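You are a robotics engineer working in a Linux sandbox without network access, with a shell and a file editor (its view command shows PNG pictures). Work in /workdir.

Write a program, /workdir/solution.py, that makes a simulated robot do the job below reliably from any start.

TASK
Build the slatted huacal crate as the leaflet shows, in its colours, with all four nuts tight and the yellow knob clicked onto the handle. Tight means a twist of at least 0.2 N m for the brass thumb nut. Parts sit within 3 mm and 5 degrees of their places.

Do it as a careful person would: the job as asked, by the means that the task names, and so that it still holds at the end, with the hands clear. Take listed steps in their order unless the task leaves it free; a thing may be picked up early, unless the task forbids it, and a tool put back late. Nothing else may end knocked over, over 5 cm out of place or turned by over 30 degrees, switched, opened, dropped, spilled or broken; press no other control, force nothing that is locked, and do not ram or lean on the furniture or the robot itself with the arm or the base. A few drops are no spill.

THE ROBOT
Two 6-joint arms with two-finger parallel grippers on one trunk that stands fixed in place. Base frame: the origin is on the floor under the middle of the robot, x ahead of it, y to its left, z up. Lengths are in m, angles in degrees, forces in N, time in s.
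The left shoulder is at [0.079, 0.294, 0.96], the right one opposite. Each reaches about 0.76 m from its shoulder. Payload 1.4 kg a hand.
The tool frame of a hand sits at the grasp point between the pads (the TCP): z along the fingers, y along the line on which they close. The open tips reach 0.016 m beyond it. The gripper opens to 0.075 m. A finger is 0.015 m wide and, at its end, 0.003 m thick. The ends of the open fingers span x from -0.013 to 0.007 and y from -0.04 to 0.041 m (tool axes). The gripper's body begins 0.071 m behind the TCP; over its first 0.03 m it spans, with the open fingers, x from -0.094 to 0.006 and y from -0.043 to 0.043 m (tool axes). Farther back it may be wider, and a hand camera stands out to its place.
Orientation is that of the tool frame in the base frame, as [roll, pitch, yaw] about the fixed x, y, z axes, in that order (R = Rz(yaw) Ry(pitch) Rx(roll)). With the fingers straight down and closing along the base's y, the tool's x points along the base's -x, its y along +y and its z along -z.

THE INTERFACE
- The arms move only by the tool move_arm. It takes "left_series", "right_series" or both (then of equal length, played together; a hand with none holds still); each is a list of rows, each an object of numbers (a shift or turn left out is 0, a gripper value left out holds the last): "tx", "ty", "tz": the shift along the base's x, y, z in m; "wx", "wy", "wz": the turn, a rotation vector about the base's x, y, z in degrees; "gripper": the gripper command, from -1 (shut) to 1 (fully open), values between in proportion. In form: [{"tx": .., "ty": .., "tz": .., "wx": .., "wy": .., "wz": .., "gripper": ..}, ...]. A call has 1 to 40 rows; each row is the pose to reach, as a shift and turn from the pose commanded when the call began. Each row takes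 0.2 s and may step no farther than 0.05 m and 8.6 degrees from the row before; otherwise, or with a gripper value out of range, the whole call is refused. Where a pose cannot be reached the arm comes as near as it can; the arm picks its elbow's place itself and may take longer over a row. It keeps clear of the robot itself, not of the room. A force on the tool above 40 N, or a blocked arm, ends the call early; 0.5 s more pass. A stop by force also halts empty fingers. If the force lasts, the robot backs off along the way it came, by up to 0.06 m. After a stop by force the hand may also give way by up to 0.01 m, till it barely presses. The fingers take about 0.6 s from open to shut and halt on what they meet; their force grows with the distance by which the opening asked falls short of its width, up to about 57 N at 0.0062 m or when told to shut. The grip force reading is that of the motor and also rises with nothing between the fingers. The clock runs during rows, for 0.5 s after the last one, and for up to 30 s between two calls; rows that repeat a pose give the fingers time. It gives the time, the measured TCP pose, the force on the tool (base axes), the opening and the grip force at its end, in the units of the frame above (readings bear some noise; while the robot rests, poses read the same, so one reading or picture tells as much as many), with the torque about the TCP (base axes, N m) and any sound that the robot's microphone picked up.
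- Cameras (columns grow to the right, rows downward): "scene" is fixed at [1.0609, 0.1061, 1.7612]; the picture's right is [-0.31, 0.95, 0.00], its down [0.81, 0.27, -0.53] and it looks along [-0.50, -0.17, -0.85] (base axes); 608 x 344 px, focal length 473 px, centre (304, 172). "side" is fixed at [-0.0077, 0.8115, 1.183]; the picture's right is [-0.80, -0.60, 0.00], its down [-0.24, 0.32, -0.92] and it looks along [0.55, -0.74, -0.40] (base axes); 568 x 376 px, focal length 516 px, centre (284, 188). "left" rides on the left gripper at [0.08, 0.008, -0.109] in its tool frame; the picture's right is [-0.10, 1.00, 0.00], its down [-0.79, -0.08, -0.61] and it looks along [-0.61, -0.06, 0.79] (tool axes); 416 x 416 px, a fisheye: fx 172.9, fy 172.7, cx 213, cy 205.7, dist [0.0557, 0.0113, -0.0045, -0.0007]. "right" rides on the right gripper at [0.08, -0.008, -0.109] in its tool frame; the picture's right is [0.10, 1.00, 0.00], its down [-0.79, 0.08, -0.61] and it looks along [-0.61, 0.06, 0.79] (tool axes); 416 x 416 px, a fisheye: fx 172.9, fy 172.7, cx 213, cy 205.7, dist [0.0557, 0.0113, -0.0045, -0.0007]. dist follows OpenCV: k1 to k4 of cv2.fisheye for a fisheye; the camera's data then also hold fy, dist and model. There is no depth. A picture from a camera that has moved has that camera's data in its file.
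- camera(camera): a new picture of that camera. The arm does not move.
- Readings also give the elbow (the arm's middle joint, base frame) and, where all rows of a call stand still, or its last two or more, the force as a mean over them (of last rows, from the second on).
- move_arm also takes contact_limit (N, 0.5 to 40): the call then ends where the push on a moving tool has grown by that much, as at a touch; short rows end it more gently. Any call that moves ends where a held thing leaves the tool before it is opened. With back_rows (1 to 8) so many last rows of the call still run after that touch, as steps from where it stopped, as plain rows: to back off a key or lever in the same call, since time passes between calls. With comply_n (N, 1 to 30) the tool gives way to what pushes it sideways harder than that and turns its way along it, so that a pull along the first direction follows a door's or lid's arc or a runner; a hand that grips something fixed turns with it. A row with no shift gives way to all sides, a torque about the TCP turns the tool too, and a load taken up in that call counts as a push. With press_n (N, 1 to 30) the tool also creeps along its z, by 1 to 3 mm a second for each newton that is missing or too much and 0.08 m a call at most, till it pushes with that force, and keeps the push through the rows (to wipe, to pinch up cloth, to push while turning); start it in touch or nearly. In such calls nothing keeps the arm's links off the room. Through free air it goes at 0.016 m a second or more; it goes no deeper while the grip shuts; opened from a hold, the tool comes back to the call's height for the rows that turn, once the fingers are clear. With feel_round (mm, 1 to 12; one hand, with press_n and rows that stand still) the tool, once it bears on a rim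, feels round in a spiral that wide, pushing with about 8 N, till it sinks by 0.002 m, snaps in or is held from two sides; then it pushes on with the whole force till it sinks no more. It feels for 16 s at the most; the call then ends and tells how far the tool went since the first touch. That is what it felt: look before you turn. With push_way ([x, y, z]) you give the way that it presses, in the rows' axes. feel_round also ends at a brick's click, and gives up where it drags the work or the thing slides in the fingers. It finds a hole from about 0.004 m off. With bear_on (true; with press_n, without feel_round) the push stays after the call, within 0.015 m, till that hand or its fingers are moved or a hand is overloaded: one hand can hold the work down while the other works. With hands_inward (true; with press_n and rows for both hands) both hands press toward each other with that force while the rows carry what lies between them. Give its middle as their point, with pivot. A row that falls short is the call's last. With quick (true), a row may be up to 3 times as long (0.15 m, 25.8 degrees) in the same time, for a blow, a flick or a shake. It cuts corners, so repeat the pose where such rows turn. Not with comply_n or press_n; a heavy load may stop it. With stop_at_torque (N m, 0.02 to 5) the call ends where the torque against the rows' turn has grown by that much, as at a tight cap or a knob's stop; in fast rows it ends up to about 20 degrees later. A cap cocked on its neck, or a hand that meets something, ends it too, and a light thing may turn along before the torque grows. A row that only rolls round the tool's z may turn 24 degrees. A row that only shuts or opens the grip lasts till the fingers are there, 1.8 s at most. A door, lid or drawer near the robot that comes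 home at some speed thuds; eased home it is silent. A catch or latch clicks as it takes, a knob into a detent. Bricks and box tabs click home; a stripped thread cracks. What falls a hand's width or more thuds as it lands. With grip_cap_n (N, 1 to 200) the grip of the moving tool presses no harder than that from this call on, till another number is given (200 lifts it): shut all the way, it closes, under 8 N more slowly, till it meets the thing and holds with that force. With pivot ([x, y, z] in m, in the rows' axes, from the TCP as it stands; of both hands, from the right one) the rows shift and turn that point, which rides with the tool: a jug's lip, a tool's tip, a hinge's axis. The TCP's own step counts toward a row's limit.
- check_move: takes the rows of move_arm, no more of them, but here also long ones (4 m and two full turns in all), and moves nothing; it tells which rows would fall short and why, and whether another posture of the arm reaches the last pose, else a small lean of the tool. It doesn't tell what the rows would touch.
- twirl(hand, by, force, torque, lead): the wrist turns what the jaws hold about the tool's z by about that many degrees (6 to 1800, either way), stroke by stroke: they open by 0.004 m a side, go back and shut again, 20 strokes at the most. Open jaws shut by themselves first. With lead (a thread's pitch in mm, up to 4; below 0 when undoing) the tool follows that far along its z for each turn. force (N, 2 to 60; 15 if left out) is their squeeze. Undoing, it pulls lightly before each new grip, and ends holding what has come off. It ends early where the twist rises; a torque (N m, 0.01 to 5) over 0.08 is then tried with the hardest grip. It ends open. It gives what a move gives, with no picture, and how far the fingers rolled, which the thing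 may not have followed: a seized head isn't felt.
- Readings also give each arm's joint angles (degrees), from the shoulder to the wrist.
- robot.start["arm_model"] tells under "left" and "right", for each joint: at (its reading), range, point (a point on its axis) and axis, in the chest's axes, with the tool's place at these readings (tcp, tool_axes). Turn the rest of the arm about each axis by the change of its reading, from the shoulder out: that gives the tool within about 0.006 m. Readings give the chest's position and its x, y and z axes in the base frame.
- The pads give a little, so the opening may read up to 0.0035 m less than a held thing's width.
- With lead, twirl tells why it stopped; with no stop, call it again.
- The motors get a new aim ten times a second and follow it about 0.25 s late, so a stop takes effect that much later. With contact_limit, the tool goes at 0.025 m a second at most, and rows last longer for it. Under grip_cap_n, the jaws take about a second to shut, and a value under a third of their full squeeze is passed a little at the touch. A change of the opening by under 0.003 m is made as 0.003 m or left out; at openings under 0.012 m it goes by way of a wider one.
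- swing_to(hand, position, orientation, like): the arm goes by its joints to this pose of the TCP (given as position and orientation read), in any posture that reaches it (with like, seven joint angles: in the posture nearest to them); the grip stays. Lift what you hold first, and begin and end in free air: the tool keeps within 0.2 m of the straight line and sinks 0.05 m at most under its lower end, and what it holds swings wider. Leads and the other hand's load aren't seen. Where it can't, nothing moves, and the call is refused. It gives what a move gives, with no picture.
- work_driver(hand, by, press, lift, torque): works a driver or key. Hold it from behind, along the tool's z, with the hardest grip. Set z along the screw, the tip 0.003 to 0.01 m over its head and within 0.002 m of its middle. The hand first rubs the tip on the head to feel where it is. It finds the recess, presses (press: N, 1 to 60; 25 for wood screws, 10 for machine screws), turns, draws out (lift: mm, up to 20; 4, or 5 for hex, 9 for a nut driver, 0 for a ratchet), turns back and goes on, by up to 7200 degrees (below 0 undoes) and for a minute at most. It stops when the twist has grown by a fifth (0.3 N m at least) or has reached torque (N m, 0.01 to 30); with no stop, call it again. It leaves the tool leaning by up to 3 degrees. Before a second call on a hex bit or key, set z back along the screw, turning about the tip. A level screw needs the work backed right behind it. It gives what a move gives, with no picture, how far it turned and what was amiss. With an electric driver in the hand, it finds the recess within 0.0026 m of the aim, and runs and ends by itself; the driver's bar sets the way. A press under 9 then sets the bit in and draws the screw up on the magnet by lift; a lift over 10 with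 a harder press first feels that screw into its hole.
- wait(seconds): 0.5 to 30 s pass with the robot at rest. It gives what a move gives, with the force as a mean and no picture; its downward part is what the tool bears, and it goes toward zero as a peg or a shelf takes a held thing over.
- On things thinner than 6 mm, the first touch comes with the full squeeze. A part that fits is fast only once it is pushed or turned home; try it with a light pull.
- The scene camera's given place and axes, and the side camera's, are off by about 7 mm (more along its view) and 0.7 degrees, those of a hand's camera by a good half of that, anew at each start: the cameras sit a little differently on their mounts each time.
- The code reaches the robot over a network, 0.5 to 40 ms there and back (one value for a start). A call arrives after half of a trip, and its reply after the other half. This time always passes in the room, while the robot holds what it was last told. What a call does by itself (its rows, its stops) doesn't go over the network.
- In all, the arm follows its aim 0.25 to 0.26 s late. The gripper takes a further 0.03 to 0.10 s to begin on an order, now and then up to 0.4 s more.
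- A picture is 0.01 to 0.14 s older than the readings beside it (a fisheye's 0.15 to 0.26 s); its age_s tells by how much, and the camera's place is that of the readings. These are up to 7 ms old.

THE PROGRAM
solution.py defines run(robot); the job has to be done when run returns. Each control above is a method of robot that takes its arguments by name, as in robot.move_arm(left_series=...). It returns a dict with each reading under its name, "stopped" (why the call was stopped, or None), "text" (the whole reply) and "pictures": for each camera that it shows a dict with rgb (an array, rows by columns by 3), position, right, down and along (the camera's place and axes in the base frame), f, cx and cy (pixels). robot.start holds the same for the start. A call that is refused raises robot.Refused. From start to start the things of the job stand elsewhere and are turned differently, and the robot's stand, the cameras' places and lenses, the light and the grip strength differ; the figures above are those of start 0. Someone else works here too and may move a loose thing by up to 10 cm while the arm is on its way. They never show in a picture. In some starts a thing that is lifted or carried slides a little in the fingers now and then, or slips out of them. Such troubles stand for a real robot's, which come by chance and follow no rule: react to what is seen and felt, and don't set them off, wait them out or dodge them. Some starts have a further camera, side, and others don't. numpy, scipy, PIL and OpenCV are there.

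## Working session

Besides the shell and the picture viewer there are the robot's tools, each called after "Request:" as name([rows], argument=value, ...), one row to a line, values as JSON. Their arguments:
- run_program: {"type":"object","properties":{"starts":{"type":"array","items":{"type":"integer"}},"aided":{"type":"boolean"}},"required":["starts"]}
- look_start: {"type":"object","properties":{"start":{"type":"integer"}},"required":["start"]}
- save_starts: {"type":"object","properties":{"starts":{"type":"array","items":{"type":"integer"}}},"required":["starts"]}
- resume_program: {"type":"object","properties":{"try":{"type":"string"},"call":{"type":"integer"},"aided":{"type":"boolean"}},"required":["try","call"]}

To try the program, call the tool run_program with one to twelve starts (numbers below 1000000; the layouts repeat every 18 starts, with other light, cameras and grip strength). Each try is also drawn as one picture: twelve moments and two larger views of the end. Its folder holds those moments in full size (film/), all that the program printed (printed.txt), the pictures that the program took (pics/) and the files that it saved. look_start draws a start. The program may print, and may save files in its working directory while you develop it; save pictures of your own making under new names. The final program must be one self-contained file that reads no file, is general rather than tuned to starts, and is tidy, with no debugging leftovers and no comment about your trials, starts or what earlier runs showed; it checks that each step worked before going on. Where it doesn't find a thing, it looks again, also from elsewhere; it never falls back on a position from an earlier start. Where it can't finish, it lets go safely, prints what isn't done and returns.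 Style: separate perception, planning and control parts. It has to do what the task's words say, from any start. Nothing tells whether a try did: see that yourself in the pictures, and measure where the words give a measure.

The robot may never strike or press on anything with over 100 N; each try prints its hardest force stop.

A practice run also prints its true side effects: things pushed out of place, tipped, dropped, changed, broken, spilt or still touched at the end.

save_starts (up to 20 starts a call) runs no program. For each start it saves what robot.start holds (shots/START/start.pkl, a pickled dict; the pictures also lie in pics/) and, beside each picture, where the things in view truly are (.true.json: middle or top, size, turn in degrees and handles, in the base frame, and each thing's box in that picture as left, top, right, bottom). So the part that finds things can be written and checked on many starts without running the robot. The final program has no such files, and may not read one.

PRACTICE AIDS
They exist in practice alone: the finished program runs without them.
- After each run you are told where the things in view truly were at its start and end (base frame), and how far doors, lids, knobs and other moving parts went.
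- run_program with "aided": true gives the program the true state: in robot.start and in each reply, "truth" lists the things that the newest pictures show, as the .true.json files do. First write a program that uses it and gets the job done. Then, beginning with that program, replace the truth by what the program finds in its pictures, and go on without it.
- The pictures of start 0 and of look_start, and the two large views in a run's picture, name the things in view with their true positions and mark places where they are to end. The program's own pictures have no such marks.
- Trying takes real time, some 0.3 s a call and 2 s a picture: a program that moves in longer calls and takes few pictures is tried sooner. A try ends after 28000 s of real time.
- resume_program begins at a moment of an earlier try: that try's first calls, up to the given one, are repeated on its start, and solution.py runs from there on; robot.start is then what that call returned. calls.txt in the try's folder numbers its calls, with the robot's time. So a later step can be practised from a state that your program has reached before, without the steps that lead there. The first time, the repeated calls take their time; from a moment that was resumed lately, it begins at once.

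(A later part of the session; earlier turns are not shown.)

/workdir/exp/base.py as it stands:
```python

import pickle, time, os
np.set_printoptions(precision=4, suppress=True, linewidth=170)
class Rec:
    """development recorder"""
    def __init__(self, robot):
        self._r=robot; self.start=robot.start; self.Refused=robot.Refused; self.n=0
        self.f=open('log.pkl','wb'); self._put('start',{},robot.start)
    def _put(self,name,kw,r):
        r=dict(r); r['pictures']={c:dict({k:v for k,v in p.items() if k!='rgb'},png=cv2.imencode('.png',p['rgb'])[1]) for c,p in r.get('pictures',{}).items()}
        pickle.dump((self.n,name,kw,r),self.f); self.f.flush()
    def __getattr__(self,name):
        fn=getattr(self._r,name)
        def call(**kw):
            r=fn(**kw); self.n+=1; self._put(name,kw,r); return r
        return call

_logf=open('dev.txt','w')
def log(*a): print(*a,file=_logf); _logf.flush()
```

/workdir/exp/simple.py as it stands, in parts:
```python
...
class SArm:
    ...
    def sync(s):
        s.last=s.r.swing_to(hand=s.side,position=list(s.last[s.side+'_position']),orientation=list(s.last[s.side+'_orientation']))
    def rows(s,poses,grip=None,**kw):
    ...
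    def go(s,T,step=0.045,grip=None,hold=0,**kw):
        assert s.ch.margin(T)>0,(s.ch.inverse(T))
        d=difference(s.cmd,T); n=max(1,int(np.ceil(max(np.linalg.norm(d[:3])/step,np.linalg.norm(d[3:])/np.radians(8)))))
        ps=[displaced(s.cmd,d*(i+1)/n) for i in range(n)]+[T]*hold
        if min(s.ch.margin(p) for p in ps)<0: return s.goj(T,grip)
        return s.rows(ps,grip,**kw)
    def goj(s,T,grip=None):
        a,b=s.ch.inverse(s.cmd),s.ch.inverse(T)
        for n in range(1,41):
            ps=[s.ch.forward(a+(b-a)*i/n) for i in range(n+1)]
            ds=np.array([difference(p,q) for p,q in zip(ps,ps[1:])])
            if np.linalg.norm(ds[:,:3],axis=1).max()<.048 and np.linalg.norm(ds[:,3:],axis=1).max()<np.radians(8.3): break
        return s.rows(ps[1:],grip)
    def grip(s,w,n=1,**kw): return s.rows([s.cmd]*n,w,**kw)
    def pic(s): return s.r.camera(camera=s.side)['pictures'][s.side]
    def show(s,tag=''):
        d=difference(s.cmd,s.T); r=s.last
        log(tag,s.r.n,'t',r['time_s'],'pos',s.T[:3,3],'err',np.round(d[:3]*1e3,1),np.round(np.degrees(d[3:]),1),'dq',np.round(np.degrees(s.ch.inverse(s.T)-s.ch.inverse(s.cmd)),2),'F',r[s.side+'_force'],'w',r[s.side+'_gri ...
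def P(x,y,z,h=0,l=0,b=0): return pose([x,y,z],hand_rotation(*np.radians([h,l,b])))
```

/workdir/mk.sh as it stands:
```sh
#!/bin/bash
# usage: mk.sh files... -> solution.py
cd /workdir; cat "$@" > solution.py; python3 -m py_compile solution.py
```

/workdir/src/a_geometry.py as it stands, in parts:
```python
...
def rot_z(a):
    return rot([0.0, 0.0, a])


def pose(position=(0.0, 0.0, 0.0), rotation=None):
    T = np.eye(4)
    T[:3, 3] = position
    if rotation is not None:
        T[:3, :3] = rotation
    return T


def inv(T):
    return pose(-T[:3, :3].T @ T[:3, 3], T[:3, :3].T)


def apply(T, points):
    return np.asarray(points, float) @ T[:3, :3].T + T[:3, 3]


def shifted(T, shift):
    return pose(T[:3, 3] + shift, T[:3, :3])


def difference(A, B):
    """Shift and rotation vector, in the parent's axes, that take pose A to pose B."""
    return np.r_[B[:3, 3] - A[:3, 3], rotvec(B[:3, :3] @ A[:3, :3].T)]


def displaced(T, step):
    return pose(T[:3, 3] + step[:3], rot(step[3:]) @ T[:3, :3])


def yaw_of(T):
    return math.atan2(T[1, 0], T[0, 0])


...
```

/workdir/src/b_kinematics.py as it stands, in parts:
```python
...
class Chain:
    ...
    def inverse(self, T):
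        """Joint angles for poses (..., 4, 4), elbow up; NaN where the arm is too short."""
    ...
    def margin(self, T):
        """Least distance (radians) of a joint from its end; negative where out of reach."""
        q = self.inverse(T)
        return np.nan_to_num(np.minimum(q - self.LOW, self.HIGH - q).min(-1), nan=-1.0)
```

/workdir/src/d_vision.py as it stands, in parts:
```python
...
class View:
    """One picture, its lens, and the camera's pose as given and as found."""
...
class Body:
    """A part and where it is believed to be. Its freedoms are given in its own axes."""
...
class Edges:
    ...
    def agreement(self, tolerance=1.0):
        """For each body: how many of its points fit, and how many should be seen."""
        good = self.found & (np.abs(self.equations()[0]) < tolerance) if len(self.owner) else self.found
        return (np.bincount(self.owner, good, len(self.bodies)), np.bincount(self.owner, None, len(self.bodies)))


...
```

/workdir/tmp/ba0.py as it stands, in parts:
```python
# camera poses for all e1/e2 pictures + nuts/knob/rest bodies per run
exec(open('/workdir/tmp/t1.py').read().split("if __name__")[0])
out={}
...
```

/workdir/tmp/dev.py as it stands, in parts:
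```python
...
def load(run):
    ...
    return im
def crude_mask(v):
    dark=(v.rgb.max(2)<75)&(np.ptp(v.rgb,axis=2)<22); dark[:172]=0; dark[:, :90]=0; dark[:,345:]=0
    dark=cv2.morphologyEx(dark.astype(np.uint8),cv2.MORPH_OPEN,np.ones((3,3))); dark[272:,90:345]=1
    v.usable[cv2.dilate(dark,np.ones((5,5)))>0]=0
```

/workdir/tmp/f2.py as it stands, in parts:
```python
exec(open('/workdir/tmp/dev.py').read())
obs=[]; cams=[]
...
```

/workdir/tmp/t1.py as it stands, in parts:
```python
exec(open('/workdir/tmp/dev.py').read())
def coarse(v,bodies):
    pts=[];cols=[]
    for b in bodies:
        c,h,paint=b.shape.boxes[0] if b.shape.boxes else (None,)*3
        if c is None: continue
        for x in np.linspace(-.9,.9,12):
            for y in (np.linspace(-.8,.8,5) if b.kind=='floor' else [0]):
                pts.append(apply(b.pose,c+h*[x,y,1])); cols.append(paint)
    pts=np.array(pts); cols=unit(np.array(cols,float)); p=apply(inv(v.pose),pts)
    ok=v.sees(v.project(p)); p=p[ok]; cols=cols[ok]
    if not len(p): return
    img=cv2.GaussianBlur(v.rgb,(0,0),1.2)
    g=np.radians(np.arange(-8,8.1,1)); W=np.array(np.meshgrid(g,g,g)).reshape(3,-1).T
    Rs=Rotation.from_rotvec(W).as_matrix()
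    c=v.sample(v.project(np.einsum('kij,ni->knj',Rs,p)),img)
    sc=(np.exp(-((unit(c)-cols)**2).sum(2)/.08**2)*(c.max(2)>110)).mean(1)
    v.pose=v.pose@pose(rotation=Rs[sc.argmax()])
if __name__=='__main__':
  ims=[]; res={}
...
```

View /workdir/tmp/a.png

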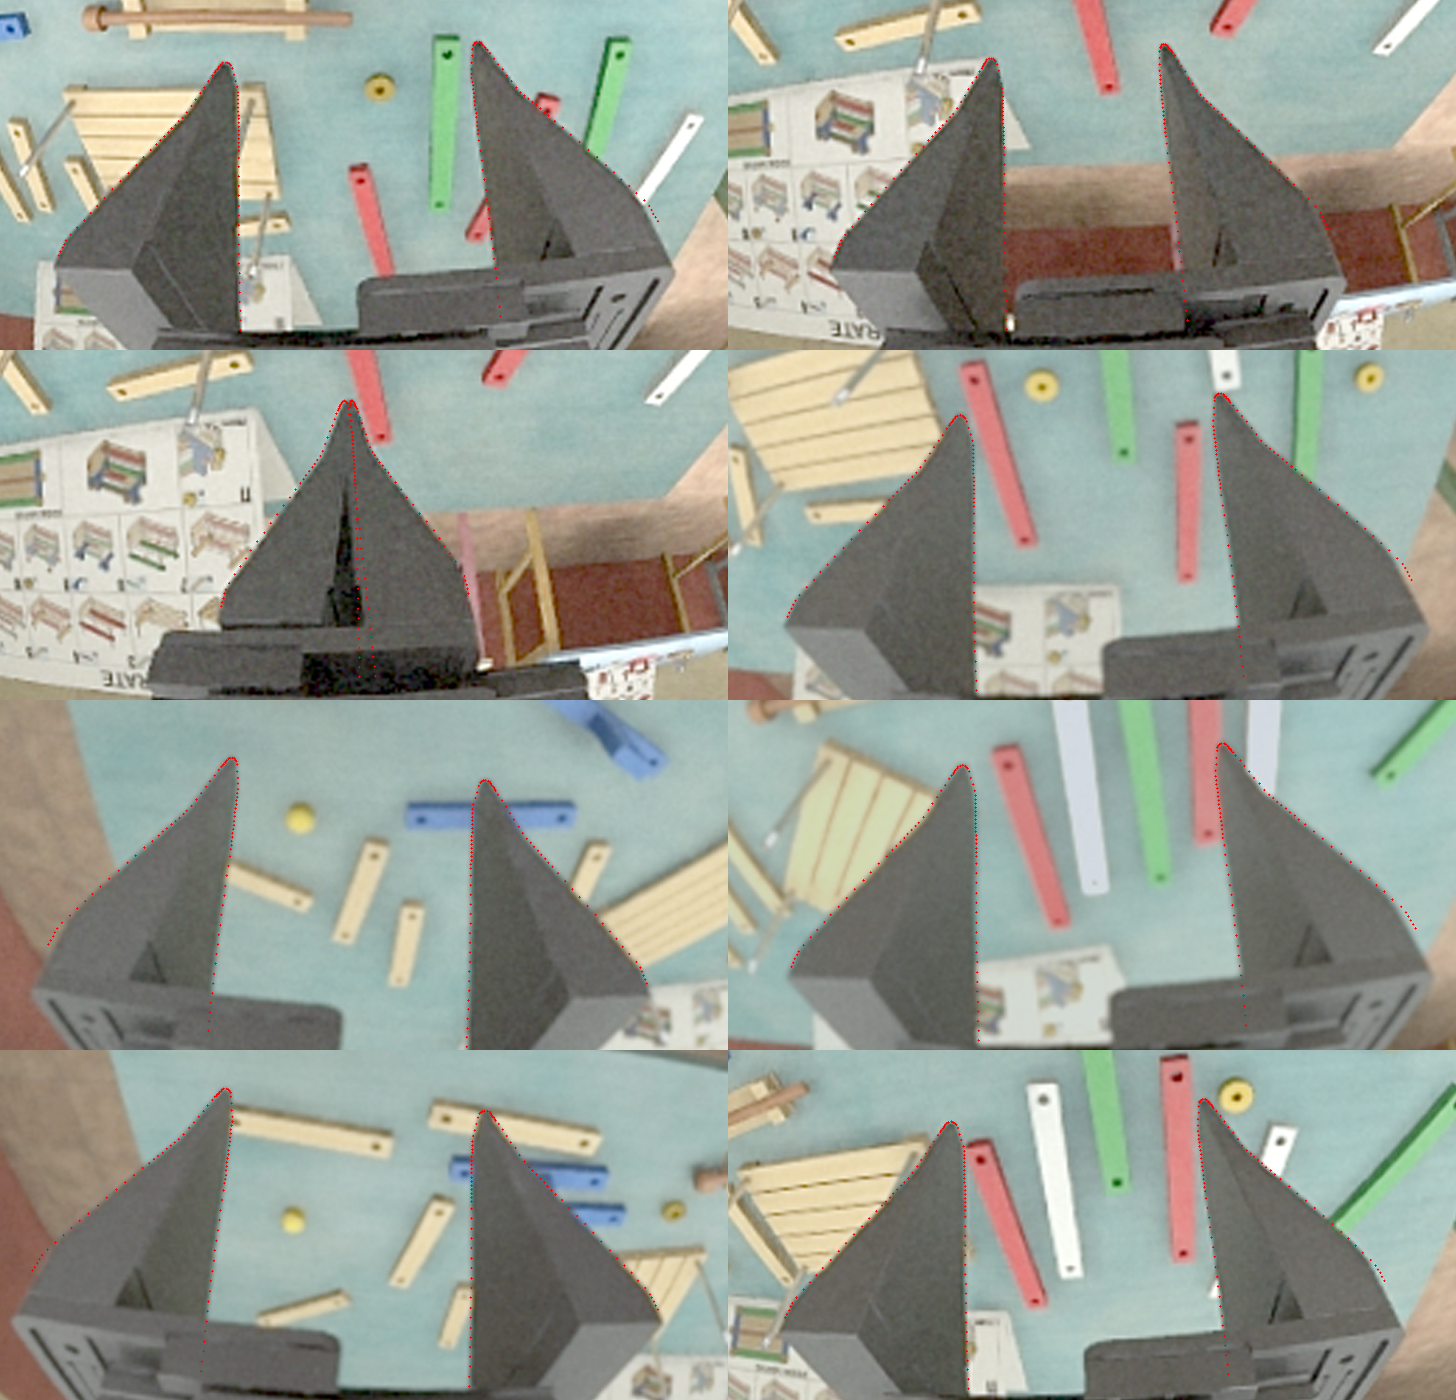

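```bash
cd /workdir
python - <<'E'
s=open('/workdir/tmp/t1.py').read(); c=s[s.index('def coarse'):s.index("if __name__")]
d=open('/workdir/tmp/dev.py').read(); m=d[d.index('def crude_mask'):]
open('/workdir/exp/crude.py','w').write(c+m+'''
def bodies_of(th):
    out=[]
    for t in th:
        k={'huacal':'floor','wooden':'rod'}.get(t['name'].split()[0],t['name'].split()[0]); yaw=t['yaw']-(90 if k=='rod' else 0)
        out.append(Body(k,pose([*t['centre'][:2],TABLE_Z],rot_z(np.radians(yaw))))); out[-1].doubt=np.array([.0004,.0004,0,0,0,.006])
    return out
def fix(A,B):
    v=View(A.pic()); crude_mask(v); coarse(v,B); E=fit(v,B,np.array([.02]*3+[.1]*3),(8,6,4,3,2,1.5)); g,a=E.agreement(); log('fix',g.sum(),a.sum())
    return v.given@inv(v.pose)
''')
E
cat > exp/e3.py <<'E'
def run(robot):
    R=Rec(robot); L=SArm(R,'left'); Q=SArm(R,'right'); B=bodies_of(robot.start['truth'])
    F=[b for b in B if b.kind=='floor'][0].pose; rod=[b for b in B if b.kind=='rod'][0].pose
    L.sync(); Q.sync(); rng=np.random.default_rng(1)
    mode=0 if abs(F[0,3]-.43)<.01 else 1 if F[0,3]>.62 else 2
    if mode==0:
        # hands look at each other
        for TL,TR in((P(.38,.08,1.0,-10,0),P(.42,-.06,1.03,75,55)),(P(.36,.07,1.0,-10,0),P(.42,-.06,1.10,75,45)),(P(.42,.10,1.03,-60,20),P(.44,-.06,1.05,75,55)),(P(.42,.08,1.0,-10,30),P(.40,-.07,1.0,75,55))):
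            L.goj(TL); Q.goj(TR); Q.rows([TR]*2); L.show('L'); Q.show('R'); Q.pic(); L.pic()
        Q.goj(P(.3,-.35,1.0,0,10)); L.goj(P(.4,.3,.95,0,30))
        for k in range(6):
            T=P(.45+.03*rng.normal(),.05*rng.normal()+.05,.92,-40+10*rng.normal(),28)
            if L.ch.margin(T)<.05: continue
            L.go(shifted(T,[0,0,.03])); L.go(T); L.show('arrive')
            if k<2:
                for j in range(3): L.last=R.wait(seconds=1); L.show('  wait')
                for j in range(3): L.rows([T]*3); L.show('  hold')
            C=T
            for j in range(8):
                C=displaced(C,difference(L.T,T)*(.6 if k%2 else 1)); L.rows([C]); log('   corr',(difference(T,L.T)[:3]*1e3).round(1),np.degrees(difference(T,L.T)[3:]).round(2),'dq',np.degrees(L.ch.inverse(L.T)-L.ch.inverse(T)).round(2),'cmd',np.degrees(L.ch.inverse(C)-L.ch.inverse(T)).round(2))
        # slow straight descent
        T=P(.45,.05,.95,-40,28); L.go(T,hold=2)
        for j in range(8): L.rows([shifted(L.cmd,[0,0,-.001*i]) for i in (1,2,3)]); L.show('slow')
        L.goj(P(.35,.3,1.0,0,10)); return
    if mode==2:
        # grip the rest by its cheeks, lift and shift it
        A=L; p=apply(rod,[.07,0,.018]); h=np.degrees(yaw_of(rod))-180
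        A.go(P(p[0],p[1],.86,h,15),hold=2); K=fix(A,B); A.go(K@P(p[0],p[1],.80,h,15),hold=2); K=fix(A,B)
        A.go(K@P(p[0],p[1],.762,h,15),step=.01,hold=2); A.pic(); A.grip(0,2,grip_cap_n=25); A.show('rest'); A.pic()
        for d in((0,0,.01),(0,0,.01),(-.02,0,0),(-.03,0,0),(-.03,0,0),(0,0,-.02)): A.go(shifted(A.cmd,d),step=.005,hold=2); A.show('move'); A.pic()
        A.grip(.07); A.go(shifted(A.cmd,[0,0,.12])); A.pic(); R.camera(camera='scene')
    # lift the floor by a post and turn it
    posts=apply(F,[(x,y,.1) for x in(.095,-.095) for y in(.062,-.062)]); p=min(posts,key=lambda p:np.linalg.norm(p[:2]-[.06,.3]))
    h=np.degrees(np.arctan2(p[1]-.3,p[0]-.06)); A=L; B=[b for b in B if b.kind!='rod']
    A.goj(P(p[0]-.01,p[1],.92,h,25)); A.grip(.06); K=fix(A,B); A.go(K@P(p[0],p[1],.90,h,25),hold=2); K=fix(A,B)
    p=p+.012*np.array([-np.cos(np.radians(h)),-np.sin(np.radians(h)),0])*0
    A.go(K@P(p[0],p[1],.835,h,25),step=.02,hold=2); A.pic(); A.grip(0,2,grip_cap_n=200); A.show('post'); A.pic()
    for d in(.015,.015,.015,.015): A.go(shifted(A.cmd,[0,0,d]),step=.005,hold=2); A.show('lift'); A.pic()
    R.camera(camera='side')
    T=A.cmd
    for a in (15,30,45): A.go(pose(T[:3,3]+[-.0006*a,0,0],rot_z(np.radians(a))@T[:3,:3]),hold=2); A.show('turn'); A.pic()
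    for d in(.02,.02,.02): A.go(shifted(A.cmd,[0,0,-d]),step=.005,hold=2); A.show('lower')
    A.grip(.06); A.go(shifted(A.cmd,[0,0,.1])); R.camera(camera='scene')
E
./mk.sh src/[a-e]_*.py exp/base.py exp/simple.py exp/crude.py exp/e3.py; python -c "import solution"; for s in 0 1 8 7; do python -c "
import json; print($s,[(t['centre'],t['yaw']) for t in json.load(open('/workdir/shots/$s/pics/000_scene.true.json'))['things'] if 'floor' in t['name'] or 'rod' in t['name']])"; done
```

```text
0 [([0.626, -0.023, 0.803], 158.0), ([0.413, -0.071, 0.758], 168.0)]
1 [([0.43, -0.036, 0.803], -88.0), ([0.309, -0.051, 0.758], -180.0)]
8 [([0.53, -0.072, 0.803], -90.0), ([0.328, -0.041, 0.758], -163.0)]
7 [([0.572, -0.05, 0.803], -148.0), ([0.359, -0.051, 0.758], -180.0)]
```

Request:
run_program(starts=[1,0,8], aided=true)

```text
start 1: the program ran to its end; ended at 95 s after 106 calls; force stops 0; side effects: none; picture: runs/006_start1/film.png
truly, at the start (base frame, m): huacal floor middle [0.43, -0.036, 0.803], turned -88.0 degrees; short slat middle [0.547, -0.049, 0.747], turned 89.0 degrees; short slat middle [0.527, -0.292, 0.747], turned -6.0 degrees; red slat middle [0.596, 0.294, 0.747], turned -1.0 degrees; red slat middle [0.511, 0.118, 0.747], turned -179.0 degrees; short slat middle [0.515, -0.205, 0.747], turned -24.0 degrees; short slat middle [0.558, -0.47, 0.747], turned 23.0 degrees; white slat middle [0.241, -0.002, 0.747], turned 87.0 degrees; white slat middle [0.346, 0.318, 0.747], turned 7.0 degrees; short slat middle [0.303, -0.457, 0.747], turned -104.0 degrees; short slat middle [0.542, -0.593, 0.747], turned 32.0 degrees; green slat middle [0.515, 0.412, 0.747], turned 4.0 degrees; green slat middle [0.413, 0.236, 0.747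], turned -1.0 degrees; blue handle end middle [0.276, -0.273, 0.773], turned 146.0 degrees; blue handle end middle [0.381, -0.306, 0.773], turned -83.0 degrees; wooden handle rod middle [0.309, -0.051, 0.758], turned -180.0 degrees
truly, at the end (base frame, m): huacal floor middle [0.43, -0.036, 0.803], turned -88.0 degrees; short slat middle [0.547, -0.049, 0.747], turned 89.0 degrees; short slat middle [0.527, -0.292, 0.747], turned -6.0 degrees; red slat middle [0.596, 0.294, 0.747], turned -1.0 degrees; red slat middle [0.511, 0.118, 0.747], turned -179.0 degrees; short slat middle [0.515, -0.205, 0.747], turned -24.0 degrees; short slat middle [0.558, -0.47, 0.747], turned 23.0 degrees; white slat middle [0.241, -0.002, 0.747], turned 87.0 degrees; white slat middle [0.346, 0.318, 0.747], turned 7.0 degrees; short slat middle [0.303, -0.457, 0.747], turned -104.0 degrees; short slat middle [0.542, -0.593, 0.747], turned 32.0 degrees; green slat middle [0.515, 0.412, 0.747], turned 4.0 degrees; green slat middle [0.413, 0.236, 0.747], turned -1.0 degrees; blue handle end middle [0.276, -0.273, 0.773], turned 146.0 degrees; blue handle end middle [0.381, -0.306, 0.773], turned -83.0 degrees; wooden handle rod middle [0.309, -0.051, 0.758], turned -180.0 degrees

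start 0: the program ran to its end; ended at 28 s after 32 calls; force stops 0; side effects: none; picture: runs/006_start0/film.png
truly, at the start (base frame, m): huacal floor middle [0.626, -0.023, 0.803], turned 158.0 degrees; short slat middle [0.557, -0.194, 0.747], turned -10.0 degrees; short slat middle [0.665, -0.287, 0.747], turned 3.0 degrees; red slat middle [0.585, 0.278, 0.747], turned 2.0 degrees; red slat middle [0.565, 0.115, 0.747], turned 0.0 degrees; short slat middle [0.679, -0.33, 0.747], turned 180.0 degrees; short slat middle [0.6, -0.374, 0.747], turned 0.0 degrees; white slat middle [0.579, 0.165, 0.747], turned 3.0 degrees; white slat middle [0.55, 0.326, 0.747], turned -1.0 degrees; short slat middle [0.423, -0.298, 0.747], turned 178.0 degrees; short slat middle [0.523, -0.511, 0.747], turned 34.0 degrees; green slat middle [0.562, 0.407, 0.747], turned 3.0 degrees; green slat middle [0.565, 0.221, 0.747], turned 0.0 degrees; blue handle end middle [0.374, -0.446, 0.773], turned -76.0 degrees; blue handle end middle [0.595, -0.601, 0.773], turned 1.0 degrees; wooden handle rod middle [0.413, -0.071, 0.758], turned 168.0 degrees
truly, at the end (base frame, m): huacal floor middle [0.618, -0.009, 0.803], turned 173.0 degrees; short slat middle [0.557, -0.194, 0.747], turned -10.0 degrees; short slat middle [0.665, -0.287, 0.747], turned 3.0 degrees; red slat middle [0.585, 0.278, 0.747], turned 2.0 degrees; red slat middle [0.565, 0.115, 0.747], turned 0.0 degrees; short slat middle [0.679, -0.33, 0.747], turned 180.0 degrees; short slat middle [0.6, -0.374, 0.747], turned 0.0 degrees; white slat middle [0.579, 0.165, 0.747], turned 3.0 degrees; white slat middle [0.55, 0.326, 0.747], turned -1.0 degrees; short slat middle [0.423, -0.298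, 0.747], turned 178.0 degrees; short slat middle [0.523, -0.511, 0.747], turned 34.0 degrees; green slat middle [0.562, 0.407, 0.747], turned 3.0 degrees; green slat middle [0.565, 0.221, 0.747], turned 0.0 degrees; blue handle end middle [0.374, -0.446, 0.773], turned -76.0 degrees; blue handle end middle [0.595, -0.601, 0.773], turned 1.0 degrees; wooden handle rod middle [0.413, -0.071, 0.758], turned 168.0 degrees

start 8: the program ran to its end; ended at 52 s after 56 calls; force stops 0; side effects: none; picture: runs/006_start8/film.png
truly, at the start (base frame, m): huacal floor middle [0.53, -0.072, 0.803], turned -90.0 degrees; short slat middle [0.541, -0.223, 0.747], turned -4.0 degrees; short slat middle [0.566, -0.312, 0.747], turned -7.0 degrees; red slat middle [0.475, 0.467, 0.747], turned 10.0 degrees; red slat middle [0.551, 0.088, 0.747], turned 5.0 degrees; short slat middle [0.385, -0.301, 0.747], turned 20.0 degrees; short slat middle [0.562, -0.379, 0.747], turned 3.0 degrees; white slat middle [0.525, 0.169, 0.747], turned -7.0 degrees; white slat middle [0.55, 0.323, 0.747], turned 5.0 degrees; short slat middle [0.567, -0.426, 0.747], turned -4.0 degrees; short slat middle [0.613, -0.501, 0.747], turned -1.0 degrees; green slat middle [0.482, 0.403, 0.747], turned -3.0 degrees; green slat middle [0.531, 0.267, 0.747], turned 3.0 degrees; blue handle end middle [0.379, -0.527, 0.773], turned 19.0 degrees; blue handle end middle [0.37, -0.424, 0.773], turned -146.0 degrees; wooden handle rod middle [0.328, -0.041, 0.758], turned -163.0 degrees
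truly, at the end (base frame, m): huacal floor middle [0.523, -0.048, 0.803], turned -74.0 degrees; short slat middle [0.541, -0.223, 0.747], turned -4.0 degrees; short slat middle [0.566, -0.312, 0.747], turned -7.0 degrees; red slat middle [0.475, 0.467, 0.747], turned 10.0 degrees; red slat middle [0.55, 0.094, 0.747], turned 3.0 degrees; short slat middle [0.385, -0.301, 0.747], turned 20.0 degrees; short slat middle [0.562, -0.379, 0.747], turned 3.0 degrees; white slat middle [0.525, 0.169, 0.747], turned -7.0 degrees; white slat middle [0.55, 0.323, 0.747], turned 5.0 degrees; short slat middle [0.567, -0.426, 0.747], turned -4.0 degrees; short slat middle [0.613, -0.501, 0.747], turned -1.0 degrees; green slat middle [0.482, 0.403, 0.747], turned -3.0 degrees; green slat middle [0.531, 0.267, 0.747], turned 3.0 degrees; blue handle end middle [0.379, -0.527, 0.773], turned 19.0 degrees; blue handle end middle [0.37, -0.424, 0.773], turned -146.0 degrees; wooden handle rod middle [0.248, -0.039, 0.758], turned -164.0 degrees
```

```bash
cd /workdir && cut -c1-190 runs/006_start8/dev.txt; echo; cut -c1-150 runs/006_start1/dev.txt | sed -n '9,200p' | sed 's/ pos \[[^]]*\]//'
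```

```text
fix 873.0 1053
fix 419.0 498
rest 9 t 11.6 pos [0.3124 0.0276 0.7578] err [ 0.2 -0.9  1.3] [-0.2 -0.1 -0.3] dq [-0.04 -0.16 -0.09  0.14  0.12  0.28] F [0.4, 0.2, -0.4] w 0.0397
move 11 t 13.1 pos [0.3087 0.0311 0.7613] err [-3.5  2.6 -5.2] [ 0.6  0.7 -0.3] dq [-0.08  0.65  0.38 -0.14  0.11  0.15] F [0.2, 1.3, -1.8] w 0.0397
move 13 t 14.6 pos [0.3095 0.0311 0.7716] err [-2.7  2.6 -4.9] [ 0.6  0.7 -0.3] dq [ 0.01  0.67  0.25 -0.01  0.13  0.24] F [1.4, -0.8, -0.3] w 0.0397
move 15 t 16.6 pos [0.2898 0.0304 0.7737] err [-2.4  1.9 -2.8] [ 0.8  0.7 -0.3] dq [-0.08  0.63 -0.28  0.72  0.07  0.17] F [-0.3, -0.2, -1.2] w 0.0397
move 17 t 18.9 pos [0.26   0.0299 0.7736] err [-2.2  1.4 -2.9] [ 0.7  0.6 -0.3] dq [-0.13  0.67 -0.25  0.52  0.09  0.18] F [0.1, -0.2, -0.4] w 0.0397
move 19 t 21.1 pos [0.2305 0.0314 0.7737] err [-1.7  2.9 -2.8] [ 0.8  0.6 -0.3] dq [ 0.07  0.59 -0.1   0.56  0.17  0.37] F [0.2, -1.1, -1.0] w 0.0397
move 21 t 23.0 pos [0.2317 0.029  0.7584] err [-0.5  0.5  1.9] [ 0.1  0.1 -0.3] dq [-0.01 -0.34 -0.06  0.58  0.09  0.24] F [-1.2, -0.3, 4.1] w 0.0397
fix 1501.0 1771
fix 1366.0 1615
post 34 t 32.7 pos [0.473  0.0296 0.832 ] err [0.5 0.4 3.3] [-0.3 -0.2 -0.1] dq [ 0.13 -0.5   0.17 -0.    0.19  0.14] F [-0.8, -0.6, 1.1] w 0.0072
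lift 36 t 34.4 pos [0.4698 0.0291 0.8363] err [-2.7 -0.1 -7.4] [ 0.2  0.6 -0.2] dq [-0.11  0.53  0.71 -0.68  0.2   0.03] F [-1.9, 1.6, -2.4] w 0.0072
lift 38 t 36.2 pos [0.4669 0.0319 0.8441] err [ -5.6   2.7 -14.6] [ 1.   1.8 -0.1] dq [-0.01  1.39  0.61  0.06  0.21 -0.04] F [-0.4, -0.2, -3.0] w 0.0072
lift 40 t 37.9 pos [0.4626 0.0358 0.8552] err [ -9.9   6.6 -18.5] [ 1.8  3.1 -0. ] dq [0.08 1.57 0.96 1.05 0.18 0.06] F [0.1, -0.7, -2.8] w 0.0072
lift 42 t 39.7 pos [0.4614 0.0371 0.8686] err [-11.1   7.9 -20.1] [ 2.4  3.8 -0. ] dq [0.12 1.97 0.49 2.01 0.16 0.11] F [-1.2, 0.3, -2.3] w 0.0072
turn 45 t 41.0 pos [0.4542 0.0328 0.8735] err [ -9.3   3.6 -15.2] [ 1.3  3.2 -1.1] dq [0.04 1.59 0.23 1.5  1.09 0.81] F [-0.3, 0.2, -2.3] w 0.0074
turn 47 t 42.4 pos [0.4468 0.0323 0.8742] err [ -7.7   3.1 -14.5] [ 1.1  2.6 -1.1] dq [0.02 1.25 0.8  0.5  0.94 0.89] F [0.5, -0.4, -2.0] w 0.0072
turn 49 t 43.7 pos [0.4349 0.0349 0.8768] err [-10.6   5.7 -11.9] [ 1.4  3.1 -0.8] dq [0.08 0.81 0.95 1.37 0.97 0.68] F [-0.5, 0.9, -2.8] w 0.0074
lower 51 t 45.6 pos [0.4398 0.0314 0.8661] err [-5.7  2.2 -2.6] [ 0.5  1.7 -0.4] dq [ 0.04  0.23 -0.04  1.33  0.73  0.3 ] F [-0.3, 0.3, -0.6] w 0.0074
lower 52 t 47.6 pos [0.4416 0.0307 0.8533] err [-3.9  1.5  4.6] [ 0.3  0.8 -0.2] dq [-0.04 -0.47 -0.43  1.7   0.29  0.14] F [0.1, 0.6, 1.7] w 0.0074
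lower 53 t 49.5 pos [0.4394 0.0299 0.8333] err [-6.1  0.7  4.6] [ 0.8  0.8 -0.7] dq [-0.43 -0.61 -0.2   1.84 -0.08  0.27] F [-0.8, -0.3, 0.4] w 0.0074

R 20 t 17.1 err [ 2.2 -0.3  0.4] [-0.2  0.2 -0.1] dq [-0.12  0.61 -0.96  0.79  0.06 -0.18] F [0.1, 0.4, 0.6] w 0.075
arrive 26 t 23.8 err [ 4.1 49.6 -2.4] [-1.2  0.3  2.4] dq [ 6.97 -3.52  5.62 -1.96  3.21  3.53] F [2.0, -1.4, 0.5] w 0.075
  wait 27 t 25.4 err [ 3.7 48.7 -2.6] [-1.2  0.3  2.3] dq [ 6.84 -3.52  5.66 -2.02  3.2   3.5 ] F [0.4, 0.2, 0.0] w 0.075
  wait 28 t 26.9 err [ 3.7 48.7 -2.6] [-1.2  0.3  2.3] dq [ 6.84 -3.52  5.66 -2.02  3.2   3.5 ] F [-0.1, 0.0, -0.5] w 0.075
  wait 29 t 28.4 err [ 3.6 48.7 -2.7] [-1.2  0.3  2.3] dq [ 6.84 -3.53  5.71 -2.05  3.2   3.49] F [-0.3, 1.5, -0.3] w 0.075
  hold 30 t 29.5 err [ 3.6 48.7 -2.7] [-1.2  0.3  2.3] dq [ 6.84 -3.53  5.71 -2.05  3.2   3.49] F [0.5, -0.2, -0.4] w 0.075
  hold 31 t 30.6 err [ 3.6 48.7 -2.8] [-1.2  0.3  2.3] dq [ 6.84 -3.53  5.73 -2.07  3.2   3.49] F [-0.1, 0.1, 0.3] w 0.075
  hold 32 t 31.8 err [ 3.6 48.7 -2.8] [-1.2  0.3  2.3] dq [ 6.84 -3.53  5.73 -2.07  3.2   3.49] F [-0.7, 0.0, 0.3] w 0.075
   corr [-1.7 -1.2 -1.1] [-0.14  0.11 -0.1 ] dq [-0.17 -0.14  0.45 -0.29  0.12 -0.15] cmd [-6.22  4.99 -8.17  3.4  -2.88 -2.95]
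   corr [ 0.2 -1.4 -0.1] [-0.27  0.08 -0.15] dq [-0.03  0.15 -0.17 -0.04  0.3  -0.03] cmd [-6.05  5.13 -8.62  3.71 -3.   -2.8 ]
   corr [ 0.9 -0.2 -0.2] [ 0.14 -0.11 -0.01] dq [-0.03  0.18 -0.22  0.01 -0.16  0.06] cmd [-6.03  4.98 -8.44  3.76 -3.3  -2.79]
   corr [ 0.3  0.7 -0.9] [ 0.13  0.03 -0.06] dq [ 0.07  0.11  0.03 -0.04 -0.03  0.16] cmd [-6.01  4.78 -8.19  3.72 -3.13 -2.86]
   corr [ 0.5  1.2 -1.2] [-0.01  0.13  0.15] dq [ 0.2   0.13  0.06 -0.07  0.08  0.01] cmd [-6.08  4.69 -8.23  3.75 -3.11 -3.02]
   corr [-0.8  0.5 -1.1] [0.18 0.24 0.1 ] dq [-0.01  0.09  0.04  0.16 -0.1  -0.07] cmd [-6.27  4.61 -8.36  3.85 -3.2  -3.02]
   corr [-0.4  0.3 -0.8] [ 0.12  0.16 -0.  ] dq [ 0.    0.1  -0.01  0.12 -0.03  0.02] cmd [-6.26  4.52 -8.39  3.67 -3.13 -2.93]
   corr [ 0.9 -1.3  1.8] [-0.05 -0.21 -0.06] dq [-0.12  0.06 -0.44  0.17 -0.07 -0.03] cmd [-6.26  4.43 -8.37  3.55 -3.13 -2.95]
arrive 42 t 39.3 err [ 4.8 48.9 -2.5] [-1.2  0.2  2.3] dq [ 7.7  -3.68  5.27 -1.58  3.58  4.2 ] F [1.2, -0.7, 1.4] w 0.075
  wait 43 t 40.8 err [ 4.1 48.9 -3.1] [-1.2  0.3  2.3] dq [ 7.64 -3.71  5.41 -1.61  3.54  4.16] F [0.4, -0.1, 1.0] w 0.075
  wait 44 t 42.3 err [ 4.1 48.9 -3.1] [-1.2  0.3  2.3] dq [ 7.64 -3.71  5.41 -1.61  3.54  4.16] F [0.2, 0.0, 0.6] w 0.075
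  wait 45 t 43.8 err [ 4.1 49.  -3.2] [-1.2  0.3  2.3] dq [ 7.66 -3.71  5.44 -1.63  3.55  4.18] F [0.2, -0.6, 0.6] w 0.075
  hold 46 t 45.0 err [ 4.1 49.  -3.2] [-1.2  0.3  2.3] dq [ 7.66 -3.71  5.44 -1.63  3.55  4.18] F [-0.1, 0.0, -0.3] w 0.075
  hold 47 t 46.1 err [ 4.  49.  -3.2] [-1.2  0.3  2.3] dq [ 7.65 -3.73  5.46 -1.63  3.54  4.17] F [-0.5, -1.0, 0.4] w 0.075
  hold 48 t 47.2 err [ 4.  49.  -3.3] [-1.2  0.3  2.3] dq [ 7.65 -3.72  5.48 -1.66  3.54  4.17] F [0.8, -0.1, 0.1] w 0.075
   corr [ 0.7 20.6 -4.2] [-0.84  0.34  0.87] dq [ 3.25 -1.74  3.22 -1.47  1.91  1.69] cmd [-4.19  2.91 -4.32  1.55 -1.92 -2.15]
   corr [ 1.7  8.2 -1.3] [-0.2   0.02  0.14] dq [ 1.33 -0.51  0.98 -0.49  0.72  0.96] cmd [-5.92  4.32 -6.82  2.77 -2.95 -2.97]
   corr [0.4 3.  0.1] [-0.27  0.07  0.1 ] dq [ 0.56 -0.3   0.38 -0.14  0.46  0.28] cmd [-6.63  4.78 -7.65  3.19 -3.34 -3.48]
   corr [0.5 1.1 0.2] [-0.06 -0.08  0.04] dq [ 0.19 -0.12  0.13 -0.11  0.08  0.13] cmd [-6.93  5.03 -7.99  3.35 -3.59 -3.62]
   corr [-0.   0.3  0.7] [-0.06 -0.08 -0.06] dq [ 0.06 -0.15  0.06 -0.    0.07  0.1 ] cmd [-7.03  5.12 -8.1   3.43 -3.62 -3.69]
   corr [-0.   0.4  0.4] [-0.06 -0.08 -0.06] dq [ 0.07 -0.14  0.12 -0.07  0.07  0.11] cmd [-7.06  5.21 -8.15  3.45 -3.65 -3.75]
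   corr [-0.2 -0.6  0.5] [-0.06 -0.08 -0.06] dq [-0.08 -0.08  0.02 -0.04  0.   -0.02] cmd [-7.09  5.31 -8.24  3.51 -3.68 -3.82]
   corr [-0.1 -0.6  0.5] [-0.06 -0.08 -0.06] dq [-0.07 -0.06 -0.01 -0.03  0.   -0.01] cmd [-7.04  5.35 -8.24  3.53 -3.68 -3.81]
arrive 58 t 54.6 err [ 4.7 48.  -3. ] [-1.   0.3  2.3] dq [ 6.89 -3.65  5.67 -1.9   3.01  3.57] F [0.4, -0.4, 0.4] w 0.075
   corr [ 0.3  0.1 -1.9] [-0.56  0.28 -0.17] dq [ 0.32  0.12  0.3  -0.44  0.79  0.15] cmd [-6.21  4.97 -7.84  3.06 -2.67 -2.98]
   corr [ 0.   0.1 -1.4] [-0.07  0.05 -0.09] dq [ 0.07  0.06  0.24 -0.28  0.15  0.1 ] cmd [-6.52  4.96 -8.28  3.61 -3.44 -3.11]
   corr [-0.7  0.2 -0.8] [0.05 0.21 0.01] dq [ 0.01  0.05  0.05  0.1   0.06 -0.03] cmd [-6.58  4.93 -8.56  3.92 -3.59 -3.21]
   corr [0.7 0.9 1. ] [ 0.34 -0.13  0.24] dq [-0.01  0.03 -0.29  0.32 -0.44 -0.05] cmd [-6.58  4.88 -8.62  3.82 -3.67 -3.17]
   corr [-0.6 -0.4 -0.4] [ 0.4  -0.05  0.04] dq [-0.25  0.07 -0.06  0.14 -0.47 -0.08] cmd [-6.58  4.82 -8.28  3.44 -3.24 -3.11]
   corr [-0.4 -0.2 -0.4] [-0.2   0.02 -0.24] dq [ 0.05 -0.09  0.25 -0.23  0.3   0.17] cmd [-6.35  4.7  -8.13  3.22 -2.8  -3.04]
   corr [-0.4 -0.8  0.2] [-0.05 -0.21  0.2 ] dq [-0.17 -0.18  0.26 -0.31 -0.23 -0.3 ] cmd [-6.39  4.82 -8.43  3.49 -3.09 -3.21]
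   corr [-0.5  0.5 -0.6] [ 0.13  0.03 -0.1 ] dq [ 0.   -0.05  0.17 -0.03 -0.04  0.13] cmd [-6.22  4.97 -8.66  3.78 -2.84 -2.92]
arrive 68 t 61.9 err [ 5.1 49.4 -2.1] [-1.2  0.3  2.1] dq [ 6.51 -4.42  7.1  -2.81  3.1   3.33] F [0.7, -0.4, 1.2] w 0.075
   corr [ 1.8 19.  -3.7] [-0.62  0.18  0.6 ] dq [ 2.51 -1.81  3.61 -1.91  1.45  1.39] cmd [-3.6   3.4  -5.58  2.41 -1.7  -1.74]
   corr [-0.4  7.3 -0.6] [-0.46 -0.05  0.44] dq [ 0.91 -1.16  1.97 -1.08  0.54  0.23] cmd [-4.97  4.88 -8.44  3.94 -2.49 -2.46]
   corr [0.8 3.  1.2] [-0.06 -0.08  0.13] dq [ 0.38 -0.33  0.26 -0.02  0.12  0.22] cmd [-5.44  5.75 -9.96  4.77 -2.76 -2.55]
   corr [-0.   2.   0.3] [-0.    0.    0.13] dq [ 0.21 -0.25  0.31 -0.06  0.04  0.07] cmd [ -5.65   6.   -10.22   4.84  -2.82  -2.66]
   corr [-0.7  1.2  0.4] [-0.07  0.05  0.09] dq [ 0.11 -0.29  0.35 -0.05  0.09 -0.02] cmd [ -5.76   6.19 -10.47   4.91  -2.83  -2.69]
   corr [-0.5  1.  -1.2] [-0.02  0.13  0.09] dq [ 0.1  -0.08  0.37 -0.19  0.08 -0.03] cmd [ -5.81   6.39 -10.74   4.98  -2.88  -2.67]
   corr [ 0.2  1.  -0.3] [-0.09  0.18  0.14] dq [ 0.18  0.02  0.01  0.08  0.17 -0.05] cmd [ -5.86   6.47 -11.02   5.12  -2.93  -2.64]
   corr [-0.3 -0.2 -1. ] [-0.02  0.13  0.09] dq [-0.02  0.09  0.06 -0.05  0.02 -0.14] cmd [ -5.96   6.48 -11.06   5.09  -3.03  -2.6 ]
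arrive 78 t 69.3 err [ 5.6 47.9 -3. ] [-1.2  0.3  2.5] dq [ 6.56 -4.43  7.02 -2.6   2.93  3.12] F [0.3, -0.3, 0.3] w 0.075
   corr [-1.9  2.4 -3.9] [-0.05  0.2  -0.47] dq [ 0.24 -0.34  1.35 -0.83  0.47  0.56] cmd [-5.85  5.84 -9.5   3.98 -2.56 -2.51]
   corr [-0.2 -1.1  1.4] [-0.33  0.05 -0.32] dq [ 0.01 -0.07 -0.17  0.11  0.42  0.16] cmd [ -6.04   6.33 -11.11   4.97  -3.01  -3.02]
   corr [0.9 0.4 1.3] [ 0.05 -0.2   0.22] dq [ 0.04 -0.06 -0.17  0.1  -0.22 -0.09] cmd [ -6.05   6.41 -10.96   4.91  -3.41  -3.19]
   corr [1.3 1.1 0.8] [ 0.   -0.    0.32] dq [ 0.2   0.05 -0.26  0.2  -0.05 -0.11] cmd [ -6.09   6.46 -10.77   4.79  -3.18  -3.1 ]
   corr [-0.1 -0.7  0.7] [0.07 0.07 0.22] dq [-0.11  0.1  -0.34  0.31 -0.17 -0.29] cmd [ -6.29   6.42 -10.54   4.59  -3.12  -2.99]
   corr [-0.  -0.6  0.9] [ 0.2  -0.05  0.01] dq [-0.14  0.08 -0.35  0.33 -0.24 -0.05] cmd [ -6.19   6.27 -10.12   4.23  -2.97  -2.71]
   corr [-0.4 -0.7  0.3] [ 0.13  0.01 -0.13] dq [-0.14  0.07 -0.19  0.21 -0.1   0.04] cmd [-6.06  6.14 -9.68  3.84 -2.74 -2.67]
   corr [-0.6  0.6 -0.8] [ 0.2   0.08 -0.03] dq [-0.02 -0.    0.13  0.06 -0.1   0.07] cmd [-5.94  6.03 -9.43  3.6  -2.66 -2.72]
arrive 88 t 76.8 err [ 2.6 49.  -4.2] [-1.1  0.4  2.2] dq [ 6.24 -4.5   7.77 -3.    2.87  3.14] F [-0.3, 0.2, 0.4] w 0.075
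   corr [ 1.8 21.1 -3.1] [-0.72  0.25  0.95] dq [ 2.76 -1.98  3.79 -1.78  1.51  1.27] cmd [-3.45  3.48 -6.06  2.57 -1.58 -1.61]
   corr [1.3 7.4 0. ] [-0.6   0.    0.19] dq [ 1.11 -0.84  1.38 -0.77  0.89  0.58] cmd [-4.95  5.14 -9.18  4.11 -2.41 -2.24]
   corr [0.2 2.6 0.8] [ 0.12 -0.39  0.01] dq [ 0.2  -0.53  0.69 -0.41 -0.18  0.3 ] cmd [ -5.55   5.84 -10.38   4.79  -2.89  -2.54]
   corr [ 0.5  2.7 -0.7] [-0.06  0.19  0.33] dq [ 0.37 -0.08  0.24 -0.04  0.15 -0.03] cmd [ -5.65   6.21 -10.9    5.09  -2.76  -2.71]
   corr [0.6 1.1 0.7] [-0.06  0.06  0.28] dq [ 0.18 -0.02 -0.13  0.16  0.03 -0.13] cmd [ -5.86   6.31 -11.15   5.16  -2.85  -2.67]
   corr [0.2 0.6 0.3] [0.07 0.07 0.02] dq [ 0.07  0.06 -0.18  0.23  0.    0.05] cmd [ -5.96   6.34 -11.1    5.08  -2.87  -2.59]
   corr [-0.6 -0.6  0.3] [ 0.14  0.15 -0.18] dq [-0.1   0.13 -0.33  0.4  -0.01  0.08] cmd [ -6.     6.3  -10.98   4.94  -2.87  -2.62]
   corr [0.9 0.  0.1] [ 0.06 -0.06 -0.03] dq [ 0.03  0.17 -0.28  0.1  -0.05  0.09] cmd [ -5.94   6.2  -10.73   4.67  -2.88  -2.67]
slow 98 t 85.0 err [ 3.3 49.8 -6.5] [-0.8  0.7  2.1] dq [ 6.49 -4.51  7.88 -2.88  2.94  3.39] F [-0.7, 0.6, -1.1] w 0.075
slow 99 t 86.1 err [ 4.  49.  -4.1] [-1.   0.5  2.1] dq [ 6.45 -4.49  7.38 -2.6   2.96  3.34] F [-0.1, -0.1, 0.4] w 0.075
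slow 100 t 87.2 err [ 3.9 48.7 -4. ] [-1.   0.4  2. ] dq [ 6.42 -4.54  7.45 -2.72  3.01  3.39] F [0.5, -0.9, 0.1] w 0.075
slow 101 t 88.3 err [ 4.1 49.  -3. ] [-1.1  0.3  2.1] dq [ 6.47 -4.62  7.38 -2.67  3.    3.34] F [0.4, 0.8, -0.4] w 0.075
slow 102 t 89.5 err [ 3.3 49.6 -4. ] [-1.   0.5  2.1] dq [ 6.48 -4.6   7.53 -2.64  2.97  3.37] F [-0.6, 1.1, 0.2] w 0.075
slow 103 t 90.6 err [ 4.1 49.6 -2. ] [-1.1  0.2  2.2] dq [ 6.52 -4.75  7.39 -2.65  2.94  3.37] F [0.0, 0.2, 0.8] w 0.075
slow 104 t 91.7 err [ 4.1 49.7 -1.9] [-1.1  0.2  2.2] dq [ 6.53 -4.74  7.35 -2.63  2.95  3.38] F [0.3, -0.1, 1.3] w 0.075
slow 105 t 92.8 err [ 4.1 48.  -1.3] [-1.2  0.1  2.1] dq [ 6.34 -4.74  7.29 -2.78  2.94  3.28] F [2.1, -0.8, 0.6] w 0.075
```

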